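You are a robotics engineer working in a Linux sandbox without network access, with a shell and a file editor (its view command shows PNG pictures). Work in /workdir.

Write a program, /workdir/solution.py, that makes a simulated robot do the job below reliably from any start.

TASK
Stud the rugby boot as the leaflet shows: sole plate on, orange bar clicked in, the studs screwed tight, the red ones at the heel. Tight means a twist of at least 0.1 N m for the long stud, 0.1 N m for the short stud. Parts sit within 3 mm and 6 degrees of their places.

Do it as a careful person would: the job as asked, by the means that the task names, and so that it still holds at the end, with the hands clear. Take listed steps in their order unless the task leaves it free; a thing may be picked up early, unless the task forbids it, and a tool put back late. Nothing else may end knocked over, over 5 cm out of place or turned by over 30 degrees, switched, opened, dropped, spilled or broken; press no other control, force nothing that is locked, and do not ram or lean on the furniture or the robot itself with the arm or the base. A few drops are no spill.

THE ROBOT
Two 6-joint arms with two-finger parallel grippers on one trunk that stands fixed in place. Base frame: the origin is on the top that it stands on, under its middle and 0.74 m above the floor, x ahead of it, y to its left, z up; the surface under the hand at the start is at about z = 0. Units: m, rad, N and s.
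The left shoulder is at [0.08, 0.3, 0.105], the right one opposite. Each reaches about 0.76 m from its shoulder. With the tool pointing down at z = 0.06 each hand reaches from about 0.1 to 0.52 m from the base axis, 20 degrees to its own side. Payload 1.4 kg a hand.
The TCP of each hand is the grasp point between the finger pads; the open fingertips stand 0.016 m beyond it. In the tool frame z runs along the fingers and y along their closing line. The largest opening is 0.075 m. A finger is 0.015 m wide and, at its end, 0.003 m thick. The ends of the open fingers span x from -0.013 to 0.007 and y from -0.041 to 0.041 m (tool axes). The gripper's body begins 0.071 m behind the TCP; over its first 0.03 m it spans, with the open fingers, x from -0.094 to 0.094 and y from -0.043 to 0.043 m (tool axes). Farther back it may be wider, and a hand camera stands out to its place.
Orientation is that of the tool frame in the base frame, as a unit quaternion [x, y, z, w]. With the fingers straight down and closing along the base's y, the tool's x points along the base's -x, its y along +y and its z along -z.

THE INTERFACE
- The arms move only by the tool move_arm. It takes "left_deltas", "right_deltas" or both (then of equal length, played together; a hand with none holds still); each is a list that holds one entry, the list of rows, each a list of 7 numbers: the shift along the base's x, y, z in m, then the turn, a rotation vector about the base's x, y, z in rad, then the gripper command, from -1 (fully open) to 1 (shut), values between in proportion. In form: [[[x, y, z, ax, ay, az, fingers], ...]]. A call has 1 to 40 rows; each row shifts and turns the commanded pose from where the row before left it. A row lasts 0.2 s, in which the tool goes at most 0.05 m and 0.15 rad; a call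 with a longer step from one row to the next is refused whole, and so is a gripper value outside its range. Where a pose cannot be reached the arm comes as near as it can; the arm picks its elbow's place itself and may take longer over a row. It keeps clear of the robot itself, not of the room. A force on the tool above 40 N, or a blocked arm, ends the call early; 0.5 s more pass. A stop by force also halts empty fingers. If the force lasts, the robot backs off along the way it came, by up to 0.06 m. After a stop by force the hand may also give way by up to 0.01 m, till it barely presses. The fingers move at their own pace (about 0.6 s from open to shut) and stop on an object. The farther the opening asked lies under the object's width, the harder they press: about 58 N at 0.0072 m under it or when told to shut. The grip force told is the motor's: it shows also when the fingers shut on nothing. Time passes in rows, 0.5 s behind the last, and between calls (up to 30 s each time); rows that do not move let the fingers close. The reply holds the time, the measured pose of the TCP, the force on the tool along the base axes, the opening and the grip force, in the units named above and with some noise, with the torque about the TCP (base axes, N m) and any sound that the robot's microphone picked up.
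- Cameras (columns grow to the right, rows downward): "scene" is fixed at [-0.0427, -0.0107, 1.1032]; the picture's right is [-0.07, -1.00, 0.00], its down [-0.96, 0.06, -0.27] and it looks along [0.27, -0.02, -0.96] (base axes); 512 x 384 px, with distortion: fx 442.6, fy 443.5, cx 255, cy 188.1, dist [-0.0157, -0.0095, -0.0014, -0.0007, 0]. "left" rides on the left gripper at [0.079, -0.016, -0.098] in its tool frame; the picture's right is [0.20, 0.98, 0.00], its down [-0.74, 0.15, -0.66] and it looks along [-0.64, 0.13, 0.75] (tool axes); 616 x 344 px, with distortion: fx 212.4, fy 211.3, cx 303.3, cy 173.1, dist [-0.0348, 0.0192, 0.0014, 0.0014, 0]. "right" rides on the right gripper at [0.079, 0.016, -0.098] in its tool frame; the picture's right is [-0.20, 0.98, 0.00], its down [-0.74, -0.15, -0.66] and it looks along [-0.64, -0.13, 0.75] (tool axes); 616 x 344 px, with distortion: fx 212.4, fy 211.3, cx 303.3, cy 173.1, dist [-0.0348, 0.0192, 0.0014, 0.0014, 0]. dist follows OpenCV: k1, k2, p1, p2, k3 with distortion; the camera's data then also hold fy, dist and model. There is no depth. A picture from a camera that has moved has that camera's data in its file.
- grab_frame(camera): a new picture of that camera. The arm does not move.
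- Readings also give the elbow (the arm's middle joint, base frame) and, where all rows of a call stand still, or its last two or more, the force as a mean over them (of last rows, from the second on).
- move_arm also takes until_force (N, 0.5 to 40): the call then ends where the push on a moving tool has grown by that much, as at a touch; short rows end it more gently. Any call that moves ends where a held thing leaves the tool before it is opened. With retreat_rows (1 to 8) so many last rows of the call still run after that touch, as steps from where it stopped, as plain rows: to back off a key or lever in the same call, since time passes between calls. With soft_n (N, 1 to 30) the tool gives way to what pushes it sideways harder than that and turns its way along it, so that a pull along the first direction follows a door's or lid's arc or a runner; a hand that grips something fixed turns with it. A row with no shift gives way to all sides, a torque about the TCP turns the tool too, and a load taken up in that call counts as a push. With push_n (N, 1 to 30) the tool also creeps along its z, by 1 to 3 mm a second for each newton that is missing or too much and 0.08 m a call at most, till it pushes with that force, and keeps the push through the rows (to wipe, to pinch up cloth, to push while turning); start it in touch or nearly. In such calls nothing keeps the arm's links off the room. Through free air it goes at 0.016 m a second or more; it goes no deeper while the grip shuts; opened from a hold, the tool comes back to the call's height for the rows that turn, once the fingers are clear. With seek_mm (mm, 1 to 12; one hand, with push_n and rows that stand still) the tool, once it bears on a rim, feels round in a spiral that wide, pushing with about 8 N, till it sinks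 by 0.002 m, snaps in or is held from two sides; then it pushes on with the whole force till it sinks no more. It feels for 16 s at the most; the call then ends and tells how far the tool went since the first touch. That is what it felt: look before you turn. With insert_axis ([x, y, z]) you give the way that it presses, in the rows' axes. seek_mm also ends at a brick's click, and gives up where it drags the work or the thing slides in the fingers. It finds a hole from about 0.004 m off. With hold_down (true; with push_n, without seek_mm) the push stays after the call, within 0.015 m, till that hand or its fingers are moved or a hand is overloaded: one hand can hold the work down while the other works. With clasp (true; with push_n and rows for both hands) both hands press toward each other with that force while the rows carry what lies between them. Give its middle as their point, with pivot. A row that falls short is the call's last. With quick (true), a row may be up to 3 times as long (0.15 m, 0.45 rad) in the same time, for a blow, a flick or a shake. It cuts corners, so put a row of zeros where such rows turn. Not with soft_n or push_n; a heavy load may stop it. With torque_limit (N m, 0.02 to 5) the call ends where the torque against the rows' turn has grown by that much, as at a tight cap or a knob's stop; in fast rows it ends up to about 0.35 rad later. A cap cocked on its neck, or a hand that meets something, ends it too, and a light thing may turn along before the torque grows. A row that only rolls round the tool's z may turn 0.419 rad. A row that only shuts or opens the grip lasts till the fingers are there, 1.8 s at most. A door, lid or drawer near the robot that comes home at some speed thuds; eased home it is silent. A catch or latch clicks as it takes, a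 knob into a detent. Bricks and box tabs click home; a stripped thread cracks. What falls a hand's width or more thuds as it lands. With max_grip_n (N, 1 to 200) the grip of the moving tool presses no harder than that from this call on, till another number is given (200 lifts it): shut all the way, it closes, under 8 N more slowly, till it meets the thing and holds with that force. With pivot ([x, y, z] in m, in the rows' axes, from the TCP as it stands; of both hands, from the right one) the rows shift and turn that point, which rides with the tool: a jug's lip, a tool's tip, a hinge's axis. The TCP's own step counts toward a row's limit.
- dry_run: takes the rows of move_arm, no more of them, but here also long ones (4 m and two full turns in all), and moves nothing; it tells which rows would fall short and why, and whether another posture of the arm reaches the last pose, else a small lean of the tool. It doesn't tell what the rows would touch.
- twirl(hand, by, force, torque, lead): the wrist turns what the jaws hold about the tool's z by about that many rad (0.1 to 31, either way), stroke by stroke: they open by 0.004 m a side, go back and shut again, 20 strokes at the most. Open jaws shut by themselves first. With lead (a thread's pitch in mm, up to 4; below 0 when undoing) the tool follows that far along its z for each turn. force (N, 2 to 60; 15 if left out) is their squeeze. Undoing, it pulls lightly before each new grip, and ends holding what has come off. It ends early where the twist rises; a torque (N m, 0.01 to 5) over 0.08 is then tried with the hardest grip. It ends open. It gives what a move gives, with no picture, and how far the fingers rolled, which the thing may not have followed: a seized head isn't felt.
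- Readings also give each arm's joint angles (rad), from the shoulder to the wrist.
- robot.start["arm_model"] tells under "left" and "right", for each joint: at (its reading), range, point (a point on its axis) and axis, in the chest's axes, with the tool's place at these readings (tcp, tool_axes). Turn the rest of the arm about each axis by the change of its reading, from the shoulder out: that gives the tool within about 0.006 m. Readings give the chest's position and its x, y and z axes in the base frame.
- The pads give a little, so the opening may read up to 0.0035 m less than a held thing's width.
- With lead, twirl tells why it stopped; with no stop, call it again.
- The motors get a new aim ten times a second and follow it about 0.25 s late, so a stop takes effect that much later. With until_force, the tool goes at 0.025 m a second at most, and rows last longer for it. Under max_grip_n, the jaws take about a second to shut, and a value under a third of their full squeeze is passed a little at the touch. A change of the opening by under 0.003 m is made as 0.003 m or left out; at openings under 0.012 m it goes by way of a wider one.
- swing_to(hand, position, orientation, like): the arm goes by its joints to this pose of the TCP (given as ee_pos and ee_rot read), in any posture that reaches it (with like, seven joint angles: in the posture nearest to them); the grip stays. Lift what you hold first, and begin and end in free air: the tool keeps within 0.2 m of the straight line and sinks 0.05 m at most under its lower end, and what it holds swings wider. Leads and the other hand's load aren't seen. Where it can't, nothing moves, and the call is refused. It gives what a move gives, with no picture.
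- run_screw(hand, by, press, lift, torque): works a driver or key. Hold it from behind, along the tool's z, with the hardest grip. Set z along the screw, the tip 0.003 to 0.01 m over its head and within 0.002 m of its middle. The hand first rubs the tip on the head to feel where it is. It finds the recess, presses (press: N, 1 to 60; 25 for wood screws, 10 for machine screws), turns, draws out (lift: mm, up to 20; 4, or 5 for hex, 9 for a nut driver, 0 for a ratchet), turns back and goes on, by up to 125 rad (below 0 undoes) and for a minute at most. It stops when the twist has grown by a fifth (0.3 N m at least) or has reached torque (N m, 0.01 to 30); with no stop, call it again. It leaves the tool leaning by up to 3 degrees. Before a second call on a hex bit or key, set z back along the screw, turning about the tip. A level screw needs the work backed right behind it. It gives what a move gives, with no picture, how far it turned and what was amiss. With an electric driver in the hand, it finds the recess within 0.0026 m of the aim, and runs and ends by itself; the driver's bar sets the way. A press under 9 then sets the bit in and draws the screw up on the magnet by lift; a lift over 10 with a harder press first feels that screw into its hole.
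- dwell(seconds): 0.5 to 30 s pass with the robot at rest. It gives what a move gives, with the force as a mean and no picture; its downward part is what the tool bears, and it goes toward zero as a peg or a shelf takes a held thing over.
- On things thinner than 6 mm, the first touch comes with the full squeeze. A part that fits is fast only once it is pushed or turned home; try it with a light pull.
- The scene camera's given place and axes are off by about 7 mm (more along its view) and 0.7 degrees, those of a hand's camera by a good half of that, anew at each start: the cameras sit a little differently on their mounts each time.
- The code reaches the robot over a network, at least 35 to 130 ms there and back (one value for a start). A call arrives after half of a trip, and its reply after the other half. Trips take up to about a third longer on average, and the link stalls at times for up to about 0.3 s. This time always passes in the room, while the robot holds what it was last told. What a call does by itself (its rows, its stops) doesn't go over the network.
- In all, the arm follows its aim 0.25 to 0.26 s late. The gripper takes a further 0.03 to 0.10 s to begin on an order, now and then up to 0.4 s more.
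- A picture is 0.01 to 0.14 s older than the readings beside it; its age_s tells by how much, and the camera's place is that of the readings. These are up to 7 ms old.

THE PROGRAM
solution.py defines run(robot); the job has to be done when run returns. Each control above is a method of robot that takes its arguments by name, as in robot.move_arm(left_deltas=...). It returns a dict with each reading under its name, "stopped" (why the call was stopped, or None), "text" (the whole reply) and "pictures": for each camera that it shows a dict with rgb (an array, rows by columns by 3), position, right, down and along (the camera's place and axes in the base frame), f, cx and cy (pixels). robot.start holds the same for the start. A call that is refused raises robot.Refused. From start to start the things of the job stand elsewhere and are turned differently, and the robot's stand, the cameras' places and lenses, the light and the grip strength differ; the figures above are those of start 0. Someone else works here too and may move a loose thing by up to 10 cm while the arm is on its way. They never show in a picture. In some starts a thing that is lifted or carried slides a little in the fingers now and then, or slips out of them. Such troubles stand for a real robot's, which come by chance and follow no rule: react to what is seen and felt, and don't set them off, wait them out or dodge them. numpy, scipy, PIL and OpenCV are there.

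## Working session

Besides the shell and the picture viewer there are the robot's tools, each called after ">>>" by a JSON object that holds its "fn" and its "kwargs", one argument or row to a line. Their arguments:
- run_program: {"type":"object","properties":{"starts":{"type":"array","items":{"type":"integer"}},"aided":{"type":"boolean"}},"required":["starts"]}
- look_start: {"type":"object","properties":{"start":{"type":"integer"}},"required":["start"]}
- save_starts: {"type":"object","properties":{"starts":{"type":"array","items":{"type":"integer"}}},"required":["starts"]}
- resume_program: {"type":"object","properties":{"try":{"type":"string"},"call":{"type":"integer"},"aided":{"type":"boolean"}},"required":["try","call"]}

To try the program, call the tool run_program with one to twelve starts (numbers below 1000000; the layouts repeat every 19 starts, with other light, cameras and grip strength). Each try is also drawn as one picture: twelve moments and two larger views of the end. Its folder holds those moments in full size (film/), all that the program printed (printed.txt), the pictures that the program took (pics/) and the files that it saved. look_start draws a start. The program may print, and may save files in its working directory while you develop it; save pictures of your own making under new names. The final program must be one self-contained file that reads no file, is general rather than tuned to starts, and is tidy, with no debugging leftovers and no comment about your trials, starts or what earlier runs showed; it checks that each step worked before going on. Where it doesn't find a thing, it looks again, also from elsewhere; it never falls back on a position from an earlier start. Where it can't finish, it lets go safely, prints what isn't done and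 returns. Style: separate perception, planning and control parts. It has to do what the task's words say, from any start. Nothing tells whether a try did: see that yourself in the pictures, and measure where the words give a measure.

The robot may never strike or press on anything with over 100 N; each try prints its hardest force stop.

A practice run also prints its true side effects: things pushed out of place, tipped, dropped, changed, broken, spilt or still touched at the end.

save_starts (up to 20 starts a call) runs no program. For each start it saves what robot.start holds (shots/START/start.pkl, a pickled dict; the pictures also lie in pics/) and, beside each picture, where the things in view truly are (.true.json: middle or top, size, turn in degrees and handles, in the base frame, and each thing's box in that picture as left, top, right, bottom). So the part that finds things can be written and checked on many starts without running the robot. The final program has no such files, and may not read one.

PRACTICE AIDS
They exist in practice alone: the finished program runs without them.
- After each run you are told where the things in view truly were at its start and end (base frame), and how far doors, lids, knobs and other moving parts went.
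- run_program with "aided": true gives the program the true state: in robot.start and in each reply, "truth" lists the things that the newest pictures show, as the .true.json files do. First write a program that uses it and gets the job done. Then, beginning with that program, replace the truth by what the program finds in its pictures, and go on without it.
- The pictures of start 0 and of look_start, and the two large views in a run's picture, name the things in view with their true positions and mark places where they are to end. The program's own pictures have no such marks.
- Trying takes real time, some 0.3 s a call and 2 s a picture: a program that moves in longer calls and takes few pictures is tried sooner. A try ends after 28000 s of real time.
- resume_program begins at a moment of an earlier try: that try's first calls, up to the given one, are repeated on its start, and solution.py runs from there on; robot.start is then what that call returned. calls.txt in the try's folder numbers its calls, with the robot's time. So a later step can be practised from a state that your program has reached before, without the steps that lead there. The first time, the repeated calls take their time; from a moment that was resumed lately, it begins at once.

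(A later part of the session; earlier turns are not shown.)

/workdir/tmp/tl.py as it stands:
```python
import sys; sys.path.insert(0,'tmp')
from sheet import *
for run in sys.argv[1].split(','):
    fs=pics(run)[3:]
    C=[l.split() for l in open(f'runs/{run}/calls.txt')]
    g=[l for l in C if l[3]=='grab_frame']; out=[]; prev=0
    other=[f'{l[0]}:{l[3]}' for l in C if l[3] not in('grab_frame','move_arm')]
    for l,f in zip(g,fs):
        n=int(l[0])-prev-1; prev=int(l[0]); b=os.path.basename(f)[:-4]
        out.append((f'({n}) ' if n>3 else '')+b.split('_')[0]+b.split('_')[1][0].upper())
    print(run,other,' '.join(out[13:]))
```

View /workdir/runs/070_start251/film.png

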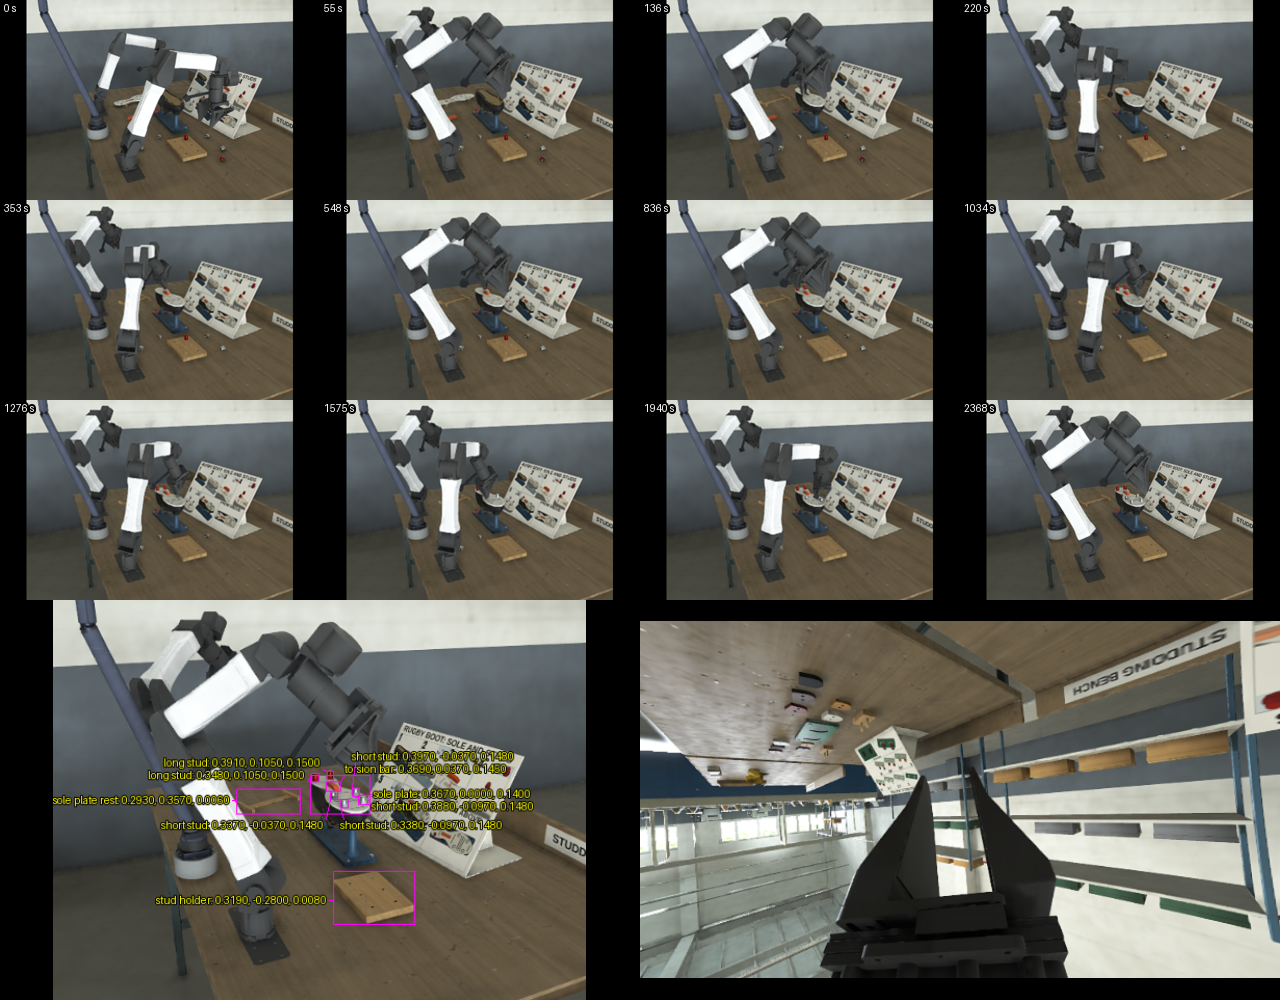

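```bash
cd /workdir && python tmp/tl.py $(ls runs | grep ^070_ | tr '\n' ',' | sed 's/,$//') | sed 's/^070_start//' ; head -3 runs/070_start251/calls.txt; grep -iv "grab_frame$\|move_arm$" runs/070_start251/calls.txt | head; cat tmp/sheet.py
```

```text
245 [] 042L 046L (11) 060L 063L 065L 069L (7) 078L (11) 092L 094L 098L (10) 110L 113L 118R (6) 126R 128R (19) 150R 153R (10) 165R 168R 173L (6) 180L 182L (13) 198L (78) 287R 291R (12) 304L 308S 310L 312L 314L 316L 319R 321R 323R 326R 329R (4) 334L (14) 350L 353R 356L (8) 366L 368L (14) 383L (78) 468R 471R (11) 483R 485R 488R (6) 496R 498R (13) 512R (79) 596R 599R (10) 610R 612R 615R (5) 622R 624R (12) 637R (85) 726R 729R (11) 741R 743R (16) 761R (91) 856R 859R (13) 873R 875R (32) 908R
246 [] 043L 046L 050L (7) 060L (10) 073L 076L 080L (9) 091L 093L (4) 100R (6) 108R 110R (26) 140R (5) 147L 149L 152L (4) 158R (10) 170R 172R (18) 192R 196R (10) 208R 210R 215L (6) 222L 224L (16) 243L (88) 342R 345R (6) 352R 355R (18) 374R (91) 473R 476R (11) 488R 490R 494R (7) 502R 504R (12) 517R (94) 617R 620R (11) 632R 635R 638R (6) 645R 647R (13) 661R (81) 746R 750R (10) 761R 763R 766R (6) 773R 775R (12) 788R (97) 889R 892R (6) 899R 901R (12) 915R
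247 [] 042L 045L 049L (7) 059L (10) 072L 074L 080R (6) 088R 090R (17) 111R 114R (10) 127R 129R 134L (10) 146L 149L 152L (6) 160L 162L (12) 177L (78) 267R 271R (11) 283R 285R (14) 301R (81) 390R 393R (11) 406R 408R 411R (6) 418R 420R (14) 436R (81) 523R 526R (10) 537R 539R 542R (6) 549R 551R (12) 565R (77) 646R 649R (12) 663R 665R 668R (7) 676R 678R (14) 693R (95) 793R 796R (7) 804R 806R (14) 821R
248 [] 042L 046L (12) 062L 065L 069R 072R (12) 087R (10) 099R 102R 107L (6) 115L 117L (17) 138R 141R (7) 150R 152R (25) 181R (93) 288R 291R (11) 303R 305R (13) 320R (85) 413R 416R (6) 423R 425R (18) 445R (81) 531R 535R (10) 546R 548R 551R (7) 559R 561R (14) 576R (79) 660R 663R (6) 670R 672R (18) 692R (77) 773R 776R (10) 787R 789R 792R 794R 796S 798L 800L 802L 804L 807R 809R 811R 813R 816R 819R (8) 828R 830R (13) 844R
249 [] 045R 049R (15) 068R 071R 073R 077R (12) 092R (10) 104R 108L 112L (12) 126L 128L 132R (7) 141R 143R (19) 165R 170L 173L 176R 180R (11) 193R 195R 199R (6) 206R 208R (13) 223R (81) 316S 318L 320L 322L 324L 327R 329R 331R 334R 337L 340L (10) 352L 354L 357L (7) 365L 367L (22) 391R (85) 483R 487R (11) 500R 502R 506R (6) 513R 515R (13) 529R (78) 613L 616L (6) 623L 625L (13) 639L (81) 724L 728R (13) 742R 744R (12) 757R (83) 844R 848R (10) 859R 861R (4) 866L (10) 877L 882R 886L (7) 894L 896L (14) 911L
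250 [] 042L 045L 049L (6) 057L (11) 072L 075L 079L (6) 087L 089L (17) 110R 115L (10) 128L 130L 134L (6) 142L 144L (14) 160L (80) 254R 259L (8) 268L 270L (57) 330L (79) 417L 420L (11) 433L 435L 438L (6) 445L 447L (12) 461L (82) 548R 551R (6) 559R 561R (23) 585R (81) 671R 674R (10) 685R 687R 690R (7) 699R 701R (12) 714R (79) 797R 800R (10) 811R 813R (16) 830R
251 [] 042L 045L 049L (6) 057L (10) 070L 073L 076L (7) 086L 088L (20) 112R 116R (6) 124R 126R (13) 141R (48) 199L (56) 263R 268L (7) 276L 278L (12) 292L (81) 381R 384R (11) 396R 398R 401R 403R (7) 412R 414R (18) 433R (88) 527R 530R (10) 541R 544R 547R (6) 554R 556R (13) 570R (79) 654R 657R (10) 668R 670R 673R (7) 681R 683R (14) 698R (91) 794R 797R (7) 805R 807R (12) 820R
252 [] 042L 045L 049L (6) 058L (10) 071L 074L 078L (11) 092L 094L 098L (6) 106L 108L (19) 131R 135R (10) 147R 149R 154L (6) 162L 164L (13) 179L (82) 274R (4) 280L (6) 287S 289L 291L 293L 295L 298R 300R 302R 305R 308R 311R (12) 325R 327R 330R (6) 337R 339R (12) 353R 355R (16) 372R (93) 473R 476R (10) 487R 489R 493R (8) 502R 504R (14) 519R (83) 607R 612L (8) 621L 623L (14) 638L (80) 722R 727L (5) 733L 735L (13) 749L (78) 831R 834R (12) 847R 849R 852R (7) 860R 862R (14) 877R
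253 [] 042L 045L 049L (8) 060L (10) 073L 076L 080L (6) 088L 090L (17) 111R (4) 117R 122L (6) 130L 133L (16) 151L 153L (14) 170L (93) 278R 281R (11) 293R 296R 299R (7) 307R 309R (13) 324R (148) 482R 486R (12) 499R 501R 504R (7) 512R 514R (14) 530R (89) 624R 628R (6) 635R 637R (13) 651R (79) 734R 738R (10) 749R 751R 754R (6) 761R 763R (13) 777R (87) 868R 871R (8) 880R 882R (14) 897R
254 [] 042L 046L (11) 060L 063L 065L 069L (9) 081L (11) 094L 097L 100L (6) 108L 110L (16) 130L 133L (10) 146L 148L 152L (7) 161L 163L (12) 177L (81) 271L 275L (10) 286L 288L (14) 304L (83) 395L 398L (5) 404L 406L (14) 422L (83) 511L 514L (11) 526L 528L 532L 534L (6) 541L 543L (13) 557L (79) 641L 645L (6) 652L 654L (14) 669L (92) 766R 769R (8) 778R 780R (13) 794R
255 [] 042L 045L 049L (7) 059L (6) 067L 070L (4) 077R (6) 085R 087R (14) 105R 108R (10) 121R 123R 126R (5) 134R 136R (12) 150R 152R (33) 189R 191R (16) 210R (4) 216R 219R (7) 228R 230R (11) 243R (80) 334S 336L 338L 340L 342L 345R 347R 349R 352R 355R 358R (6) 365R 367R (13) 382R (91) 480R 483R (10) 495R 497R 500R (6) 507R 509R (14) 525R (83) 613R 616R (5) 622R 624R (12) 638R (81) 723R 726R (10) 737R 739R 743R (6) 750R 752R (12) 766R (81) 850S 852L 854L 856L 858L 861R 863R 865R 867R 870R 873R (6) 880R 882R (13) 896R
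256 [] 042L 045L 049L (7) 059L (8) 069L 072L 076L (6) 084L 086L (14) 104R 107R (13) 123R 125R 129L (6) 137L 139L (14) 156L (78) 248R 251R (8) 261R 263R (13) 277R (85) 371R 374R (6) 382R 384R (31) 416R (99) 522R 525R (7) 533R 535R (13) 550R (77) 631R 634R (10) 646R 648R 651R (6) 658R 660R (14) 675R (79) 758R 761R (10) 772R 774R (12) 788R
1 4.0 s move_arm
2 8.2 s move_arm
3 8.2 s grab_frame
import sys,glob,os,json
from PIL import Image,ImageDraw
def pics(run):
    fs=sorted(glob.glob(f'runs/{run}/pics/*.png'),key=lambda f:(int(os.path.basename(f).split('_')[0]),f))
    return fs
if __name__=='__main__':
    run=sys.argv[1]; fs=pics(run)
    sel=[f for f in fs if any(int(a.split('-')[0])<=int(os.path.basename(f).split('_')[0])<=int(a.split('-')[-1]) for a in sys.argv[2].split(','))]
    if len(sys.argv)>3: sel=[f for f in sel if any(k in f for k in sys.argv[3].split(','))]
    n=len(sel); cols=2 if n<=6 else 3; w,h=(616,344) if cols==2 else (520,290)
    S=Image.new('RGB',(cols*w,((n+cols-1)//cols)*h))
    for i,f in enumerate(sel):
        im=Image.open(f).convert('RGB').resize((w,h)); ImageDraw.Draw(im).text((4,4),os.path.basename(f),fill='yellow'); S.paste(im,((i%cols)*w,(i//cols)*h))
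    S.save('tmp/a.png'); print(n)
```

```bash
cd /workdir && python tmp/sheet.py 070_start245 287,291,304,334,350,353 && cp tmp/a.png tmp/s245.png; python tmp/sheet.py 070_start246 108,110,140,147,149,152,158,170,172 && cp tmp/a.png tmp/s246.png; python tmp/sheet.py 070_start248 776,787,789,792,794,819 && cp tmp/a.png tmp/s248.png; python tmp/sheet.py 070_start255 59,67,70,77,152,189,191,210,216 && cp tmp/a.png tmp/s255.png; python tmp/sheet.py 070_start251 126,141,199,263 && cp tmp/a.png tmp/s251.png; ls runs/070_start251; cat runs/070_start251/printed.txt
```

```text
6
9
6
9
4
calls.txt
film
film.png
pics
printed.txt
solution.py
The boot is studded.
```

View /workdir/tmp/s245.png

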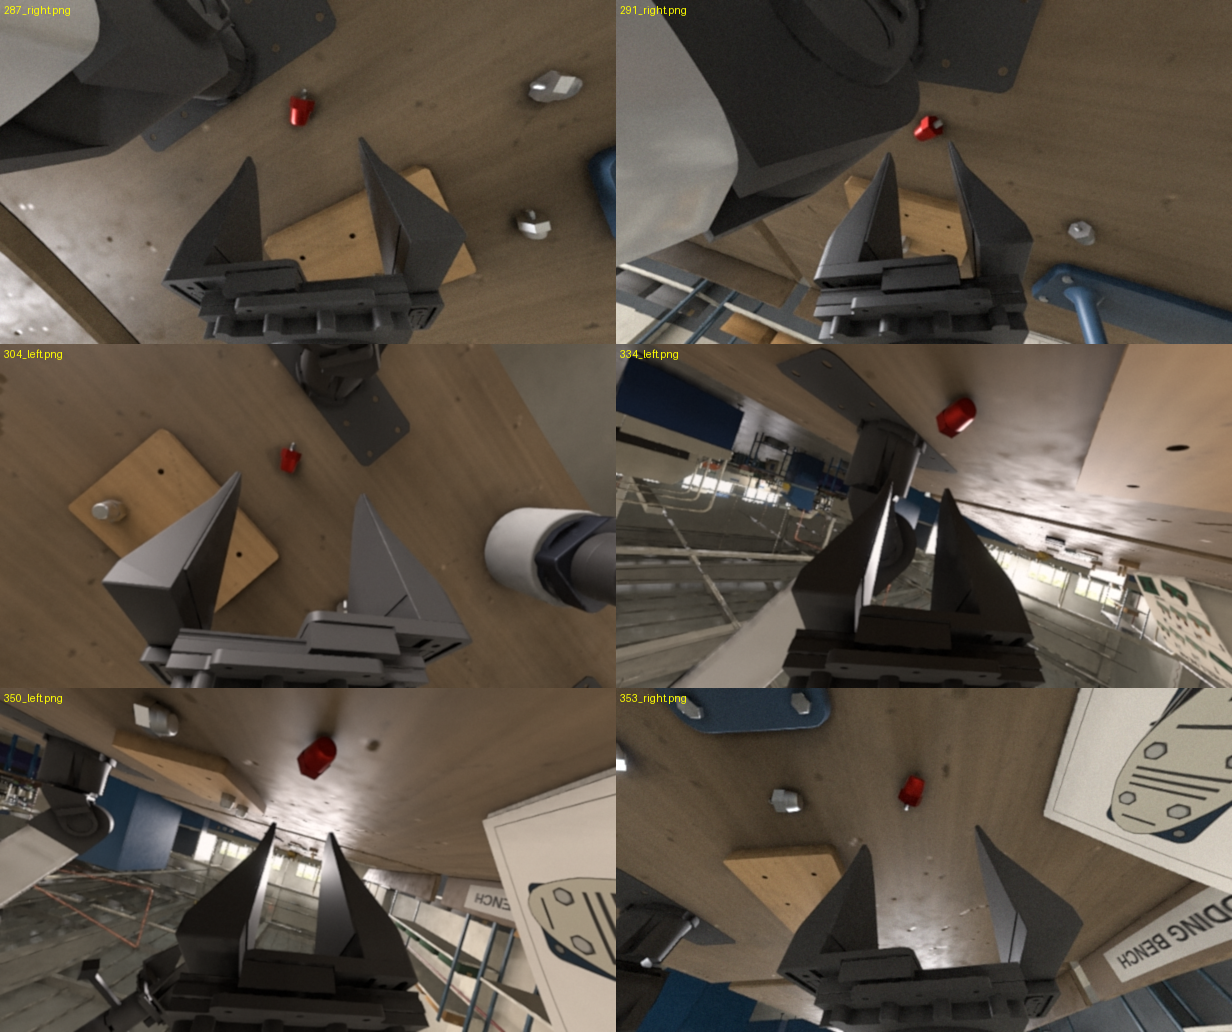

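View /workdir/tmp/s246.png

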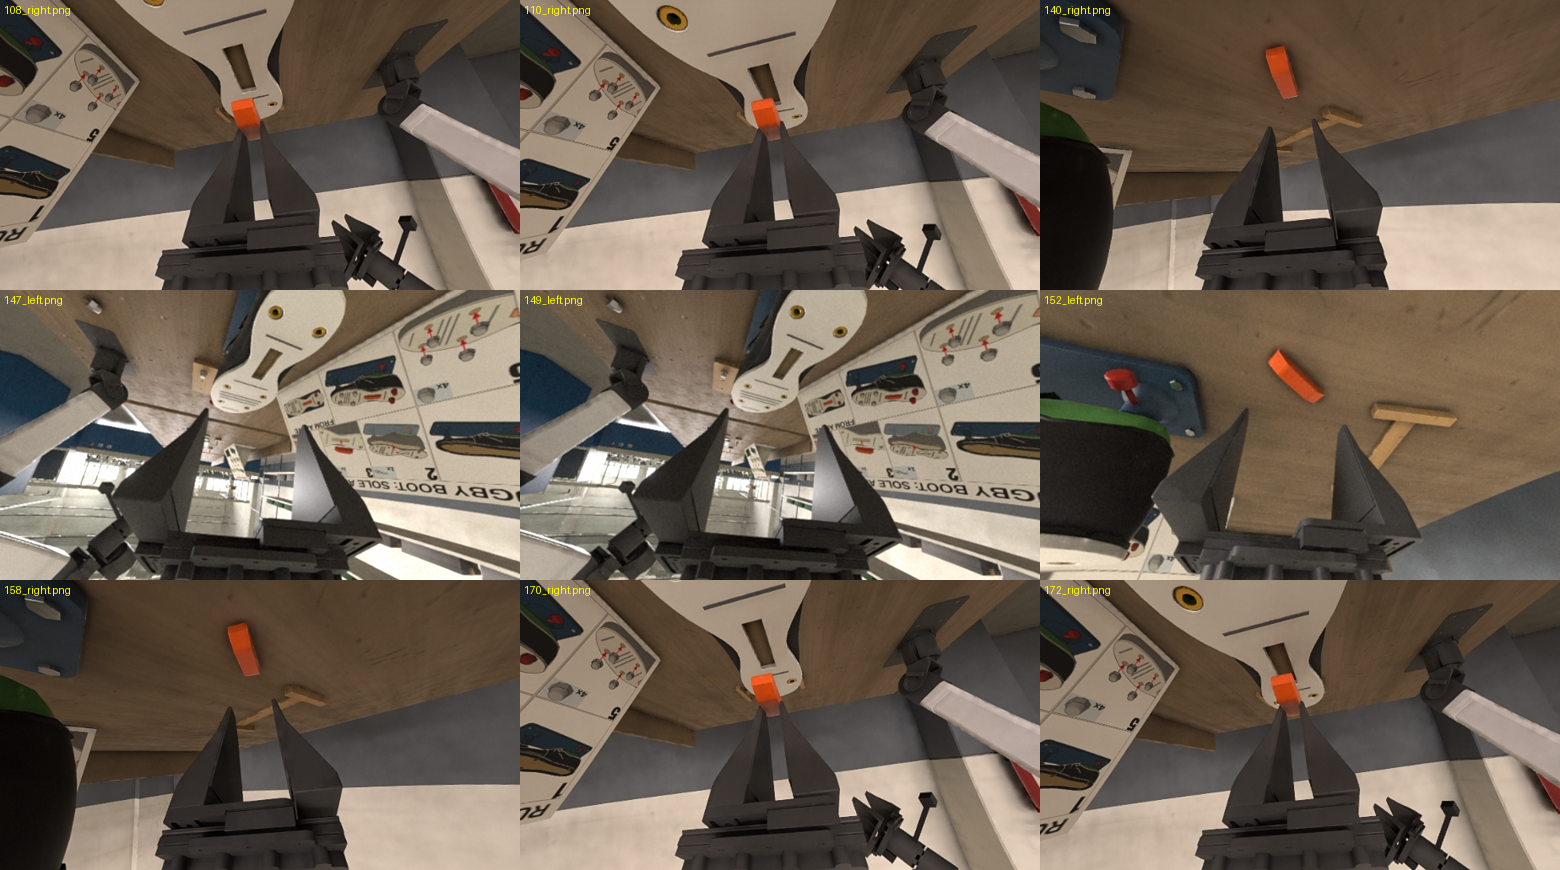

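View /workdir/tmp/s248.png

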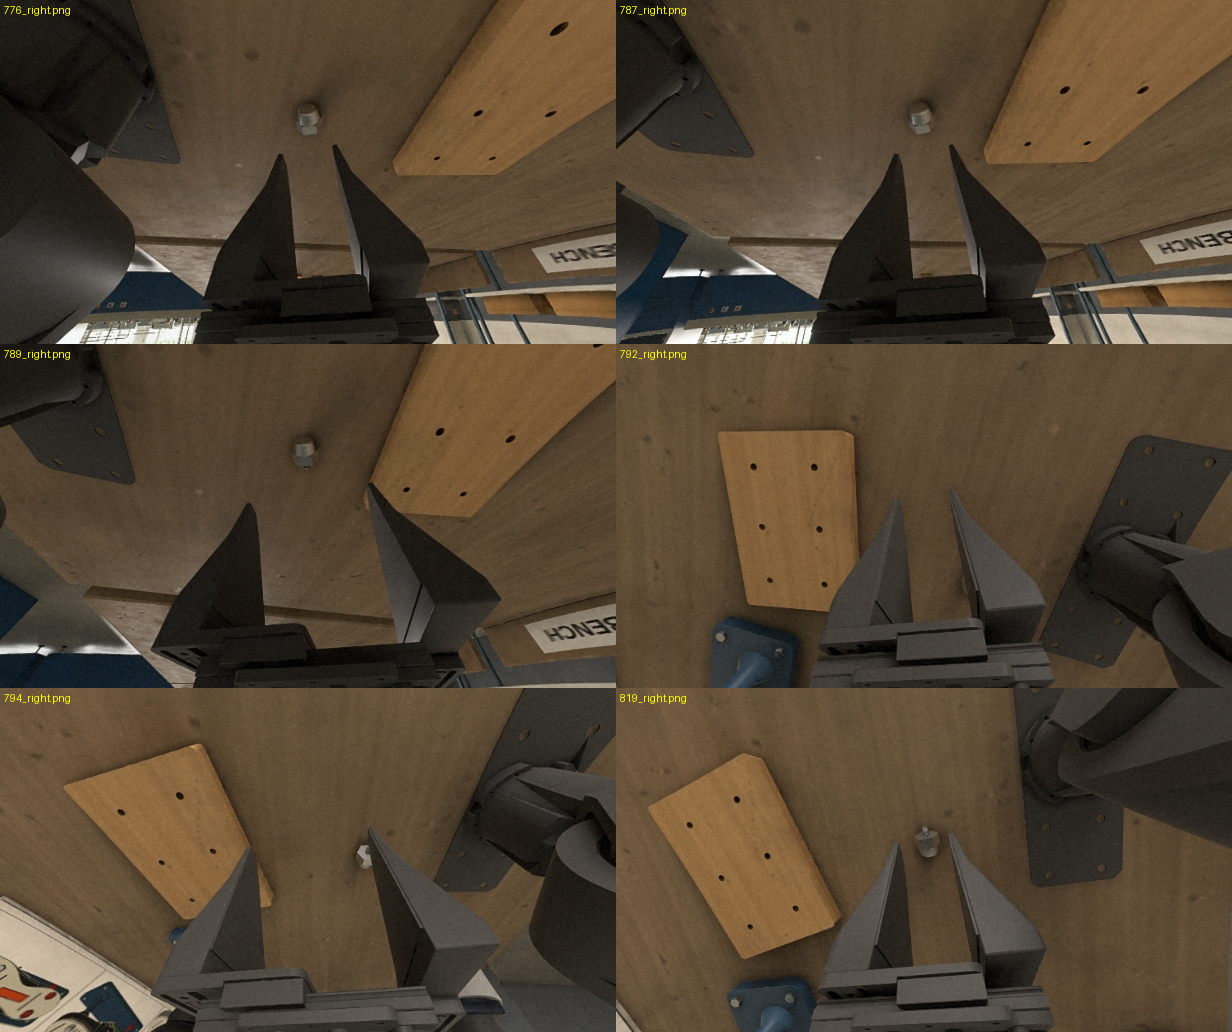

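View /workdir/tmp/s255.png

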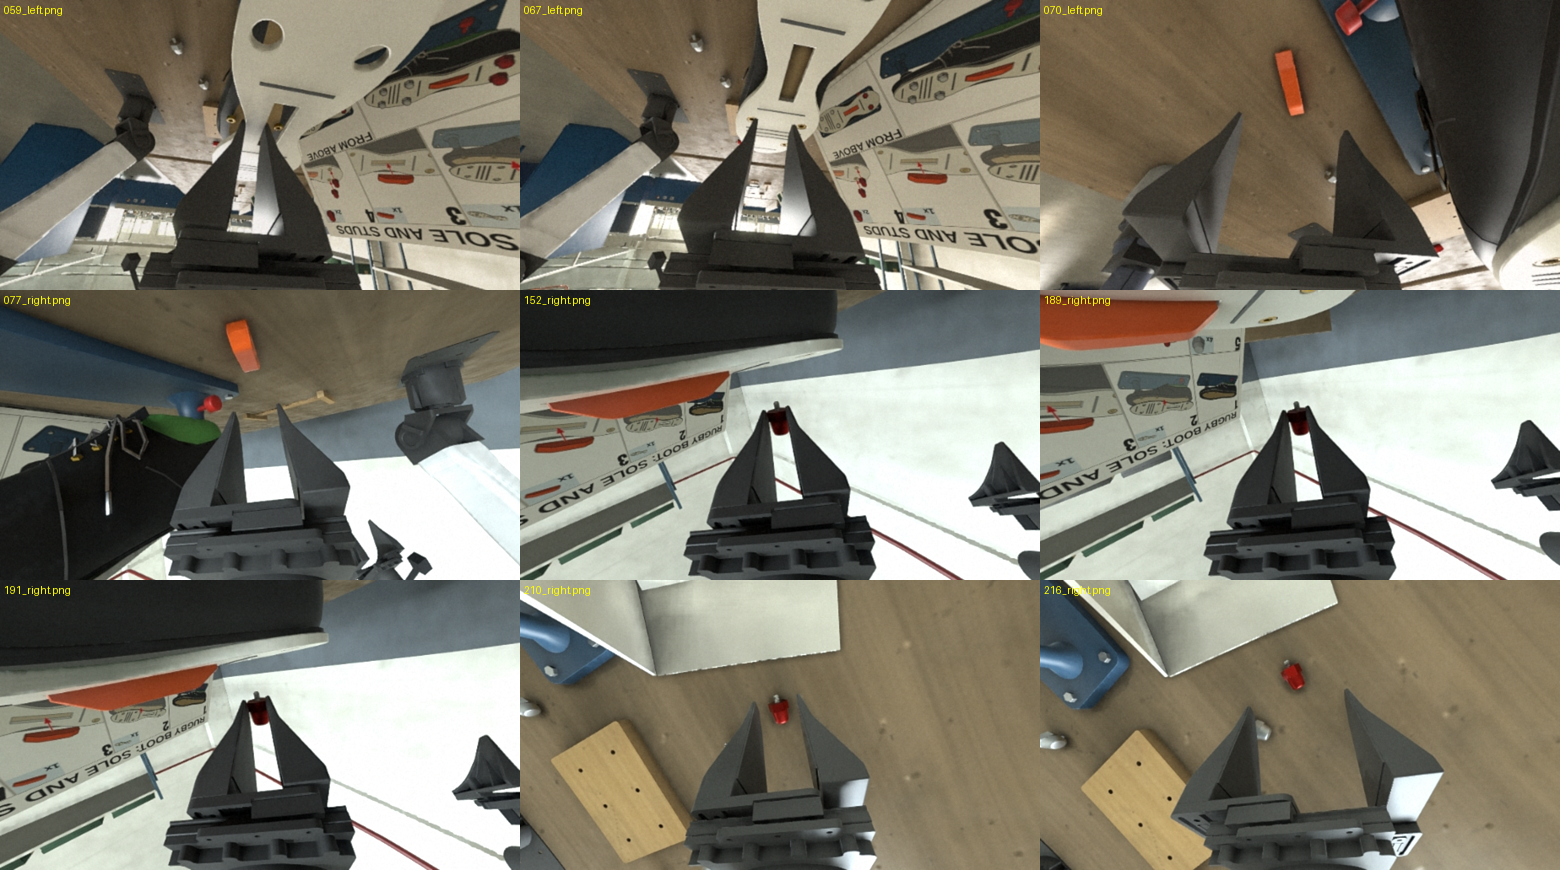

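View /workdir/tmp/s251.png

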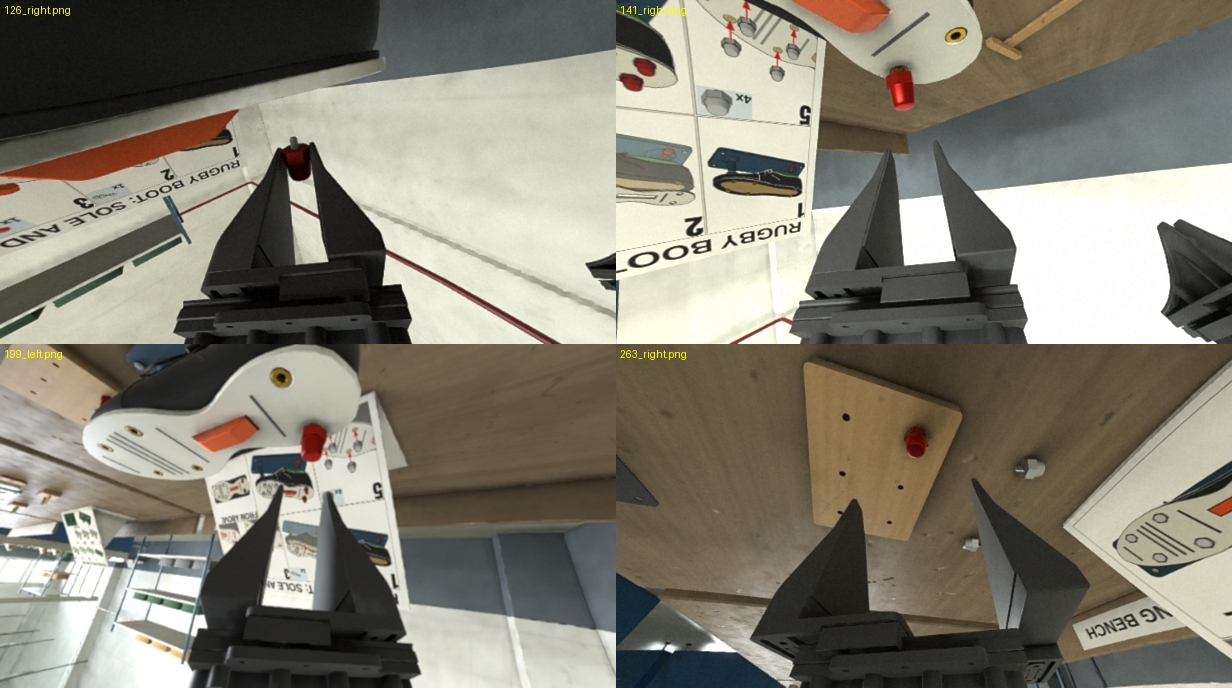

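```bash
cd /workdir && cmp solution.py runs/070_start256/solution.py && echo "identical to tested file"; grep -n "^import\|^from" solution.py; grep -n "print(\|pickle\|truth\|np\.load\|imread\|imwrite\|note(" solution.py; grep -n -i "#.*\(trial\|debug\|todo\|start [0-9]\|layout\)" solution.py
```

```text
identical to tested file
6:import contextlib
7:import copy
8:import functools
9:import itertools
10:from dataclasses import dataclass
11:from typing import NamedTuple
13:import cv2
14:import numpy as np
15:from scipy.spatial import ConvexHull
16:from scipy.spatial.transform import Rotation
2559:            print(f"Stopped: {trouble}. Not done:", "; ".join(name for name, _ in steps[k:]))
2562:        print("The boot is studded.")
```

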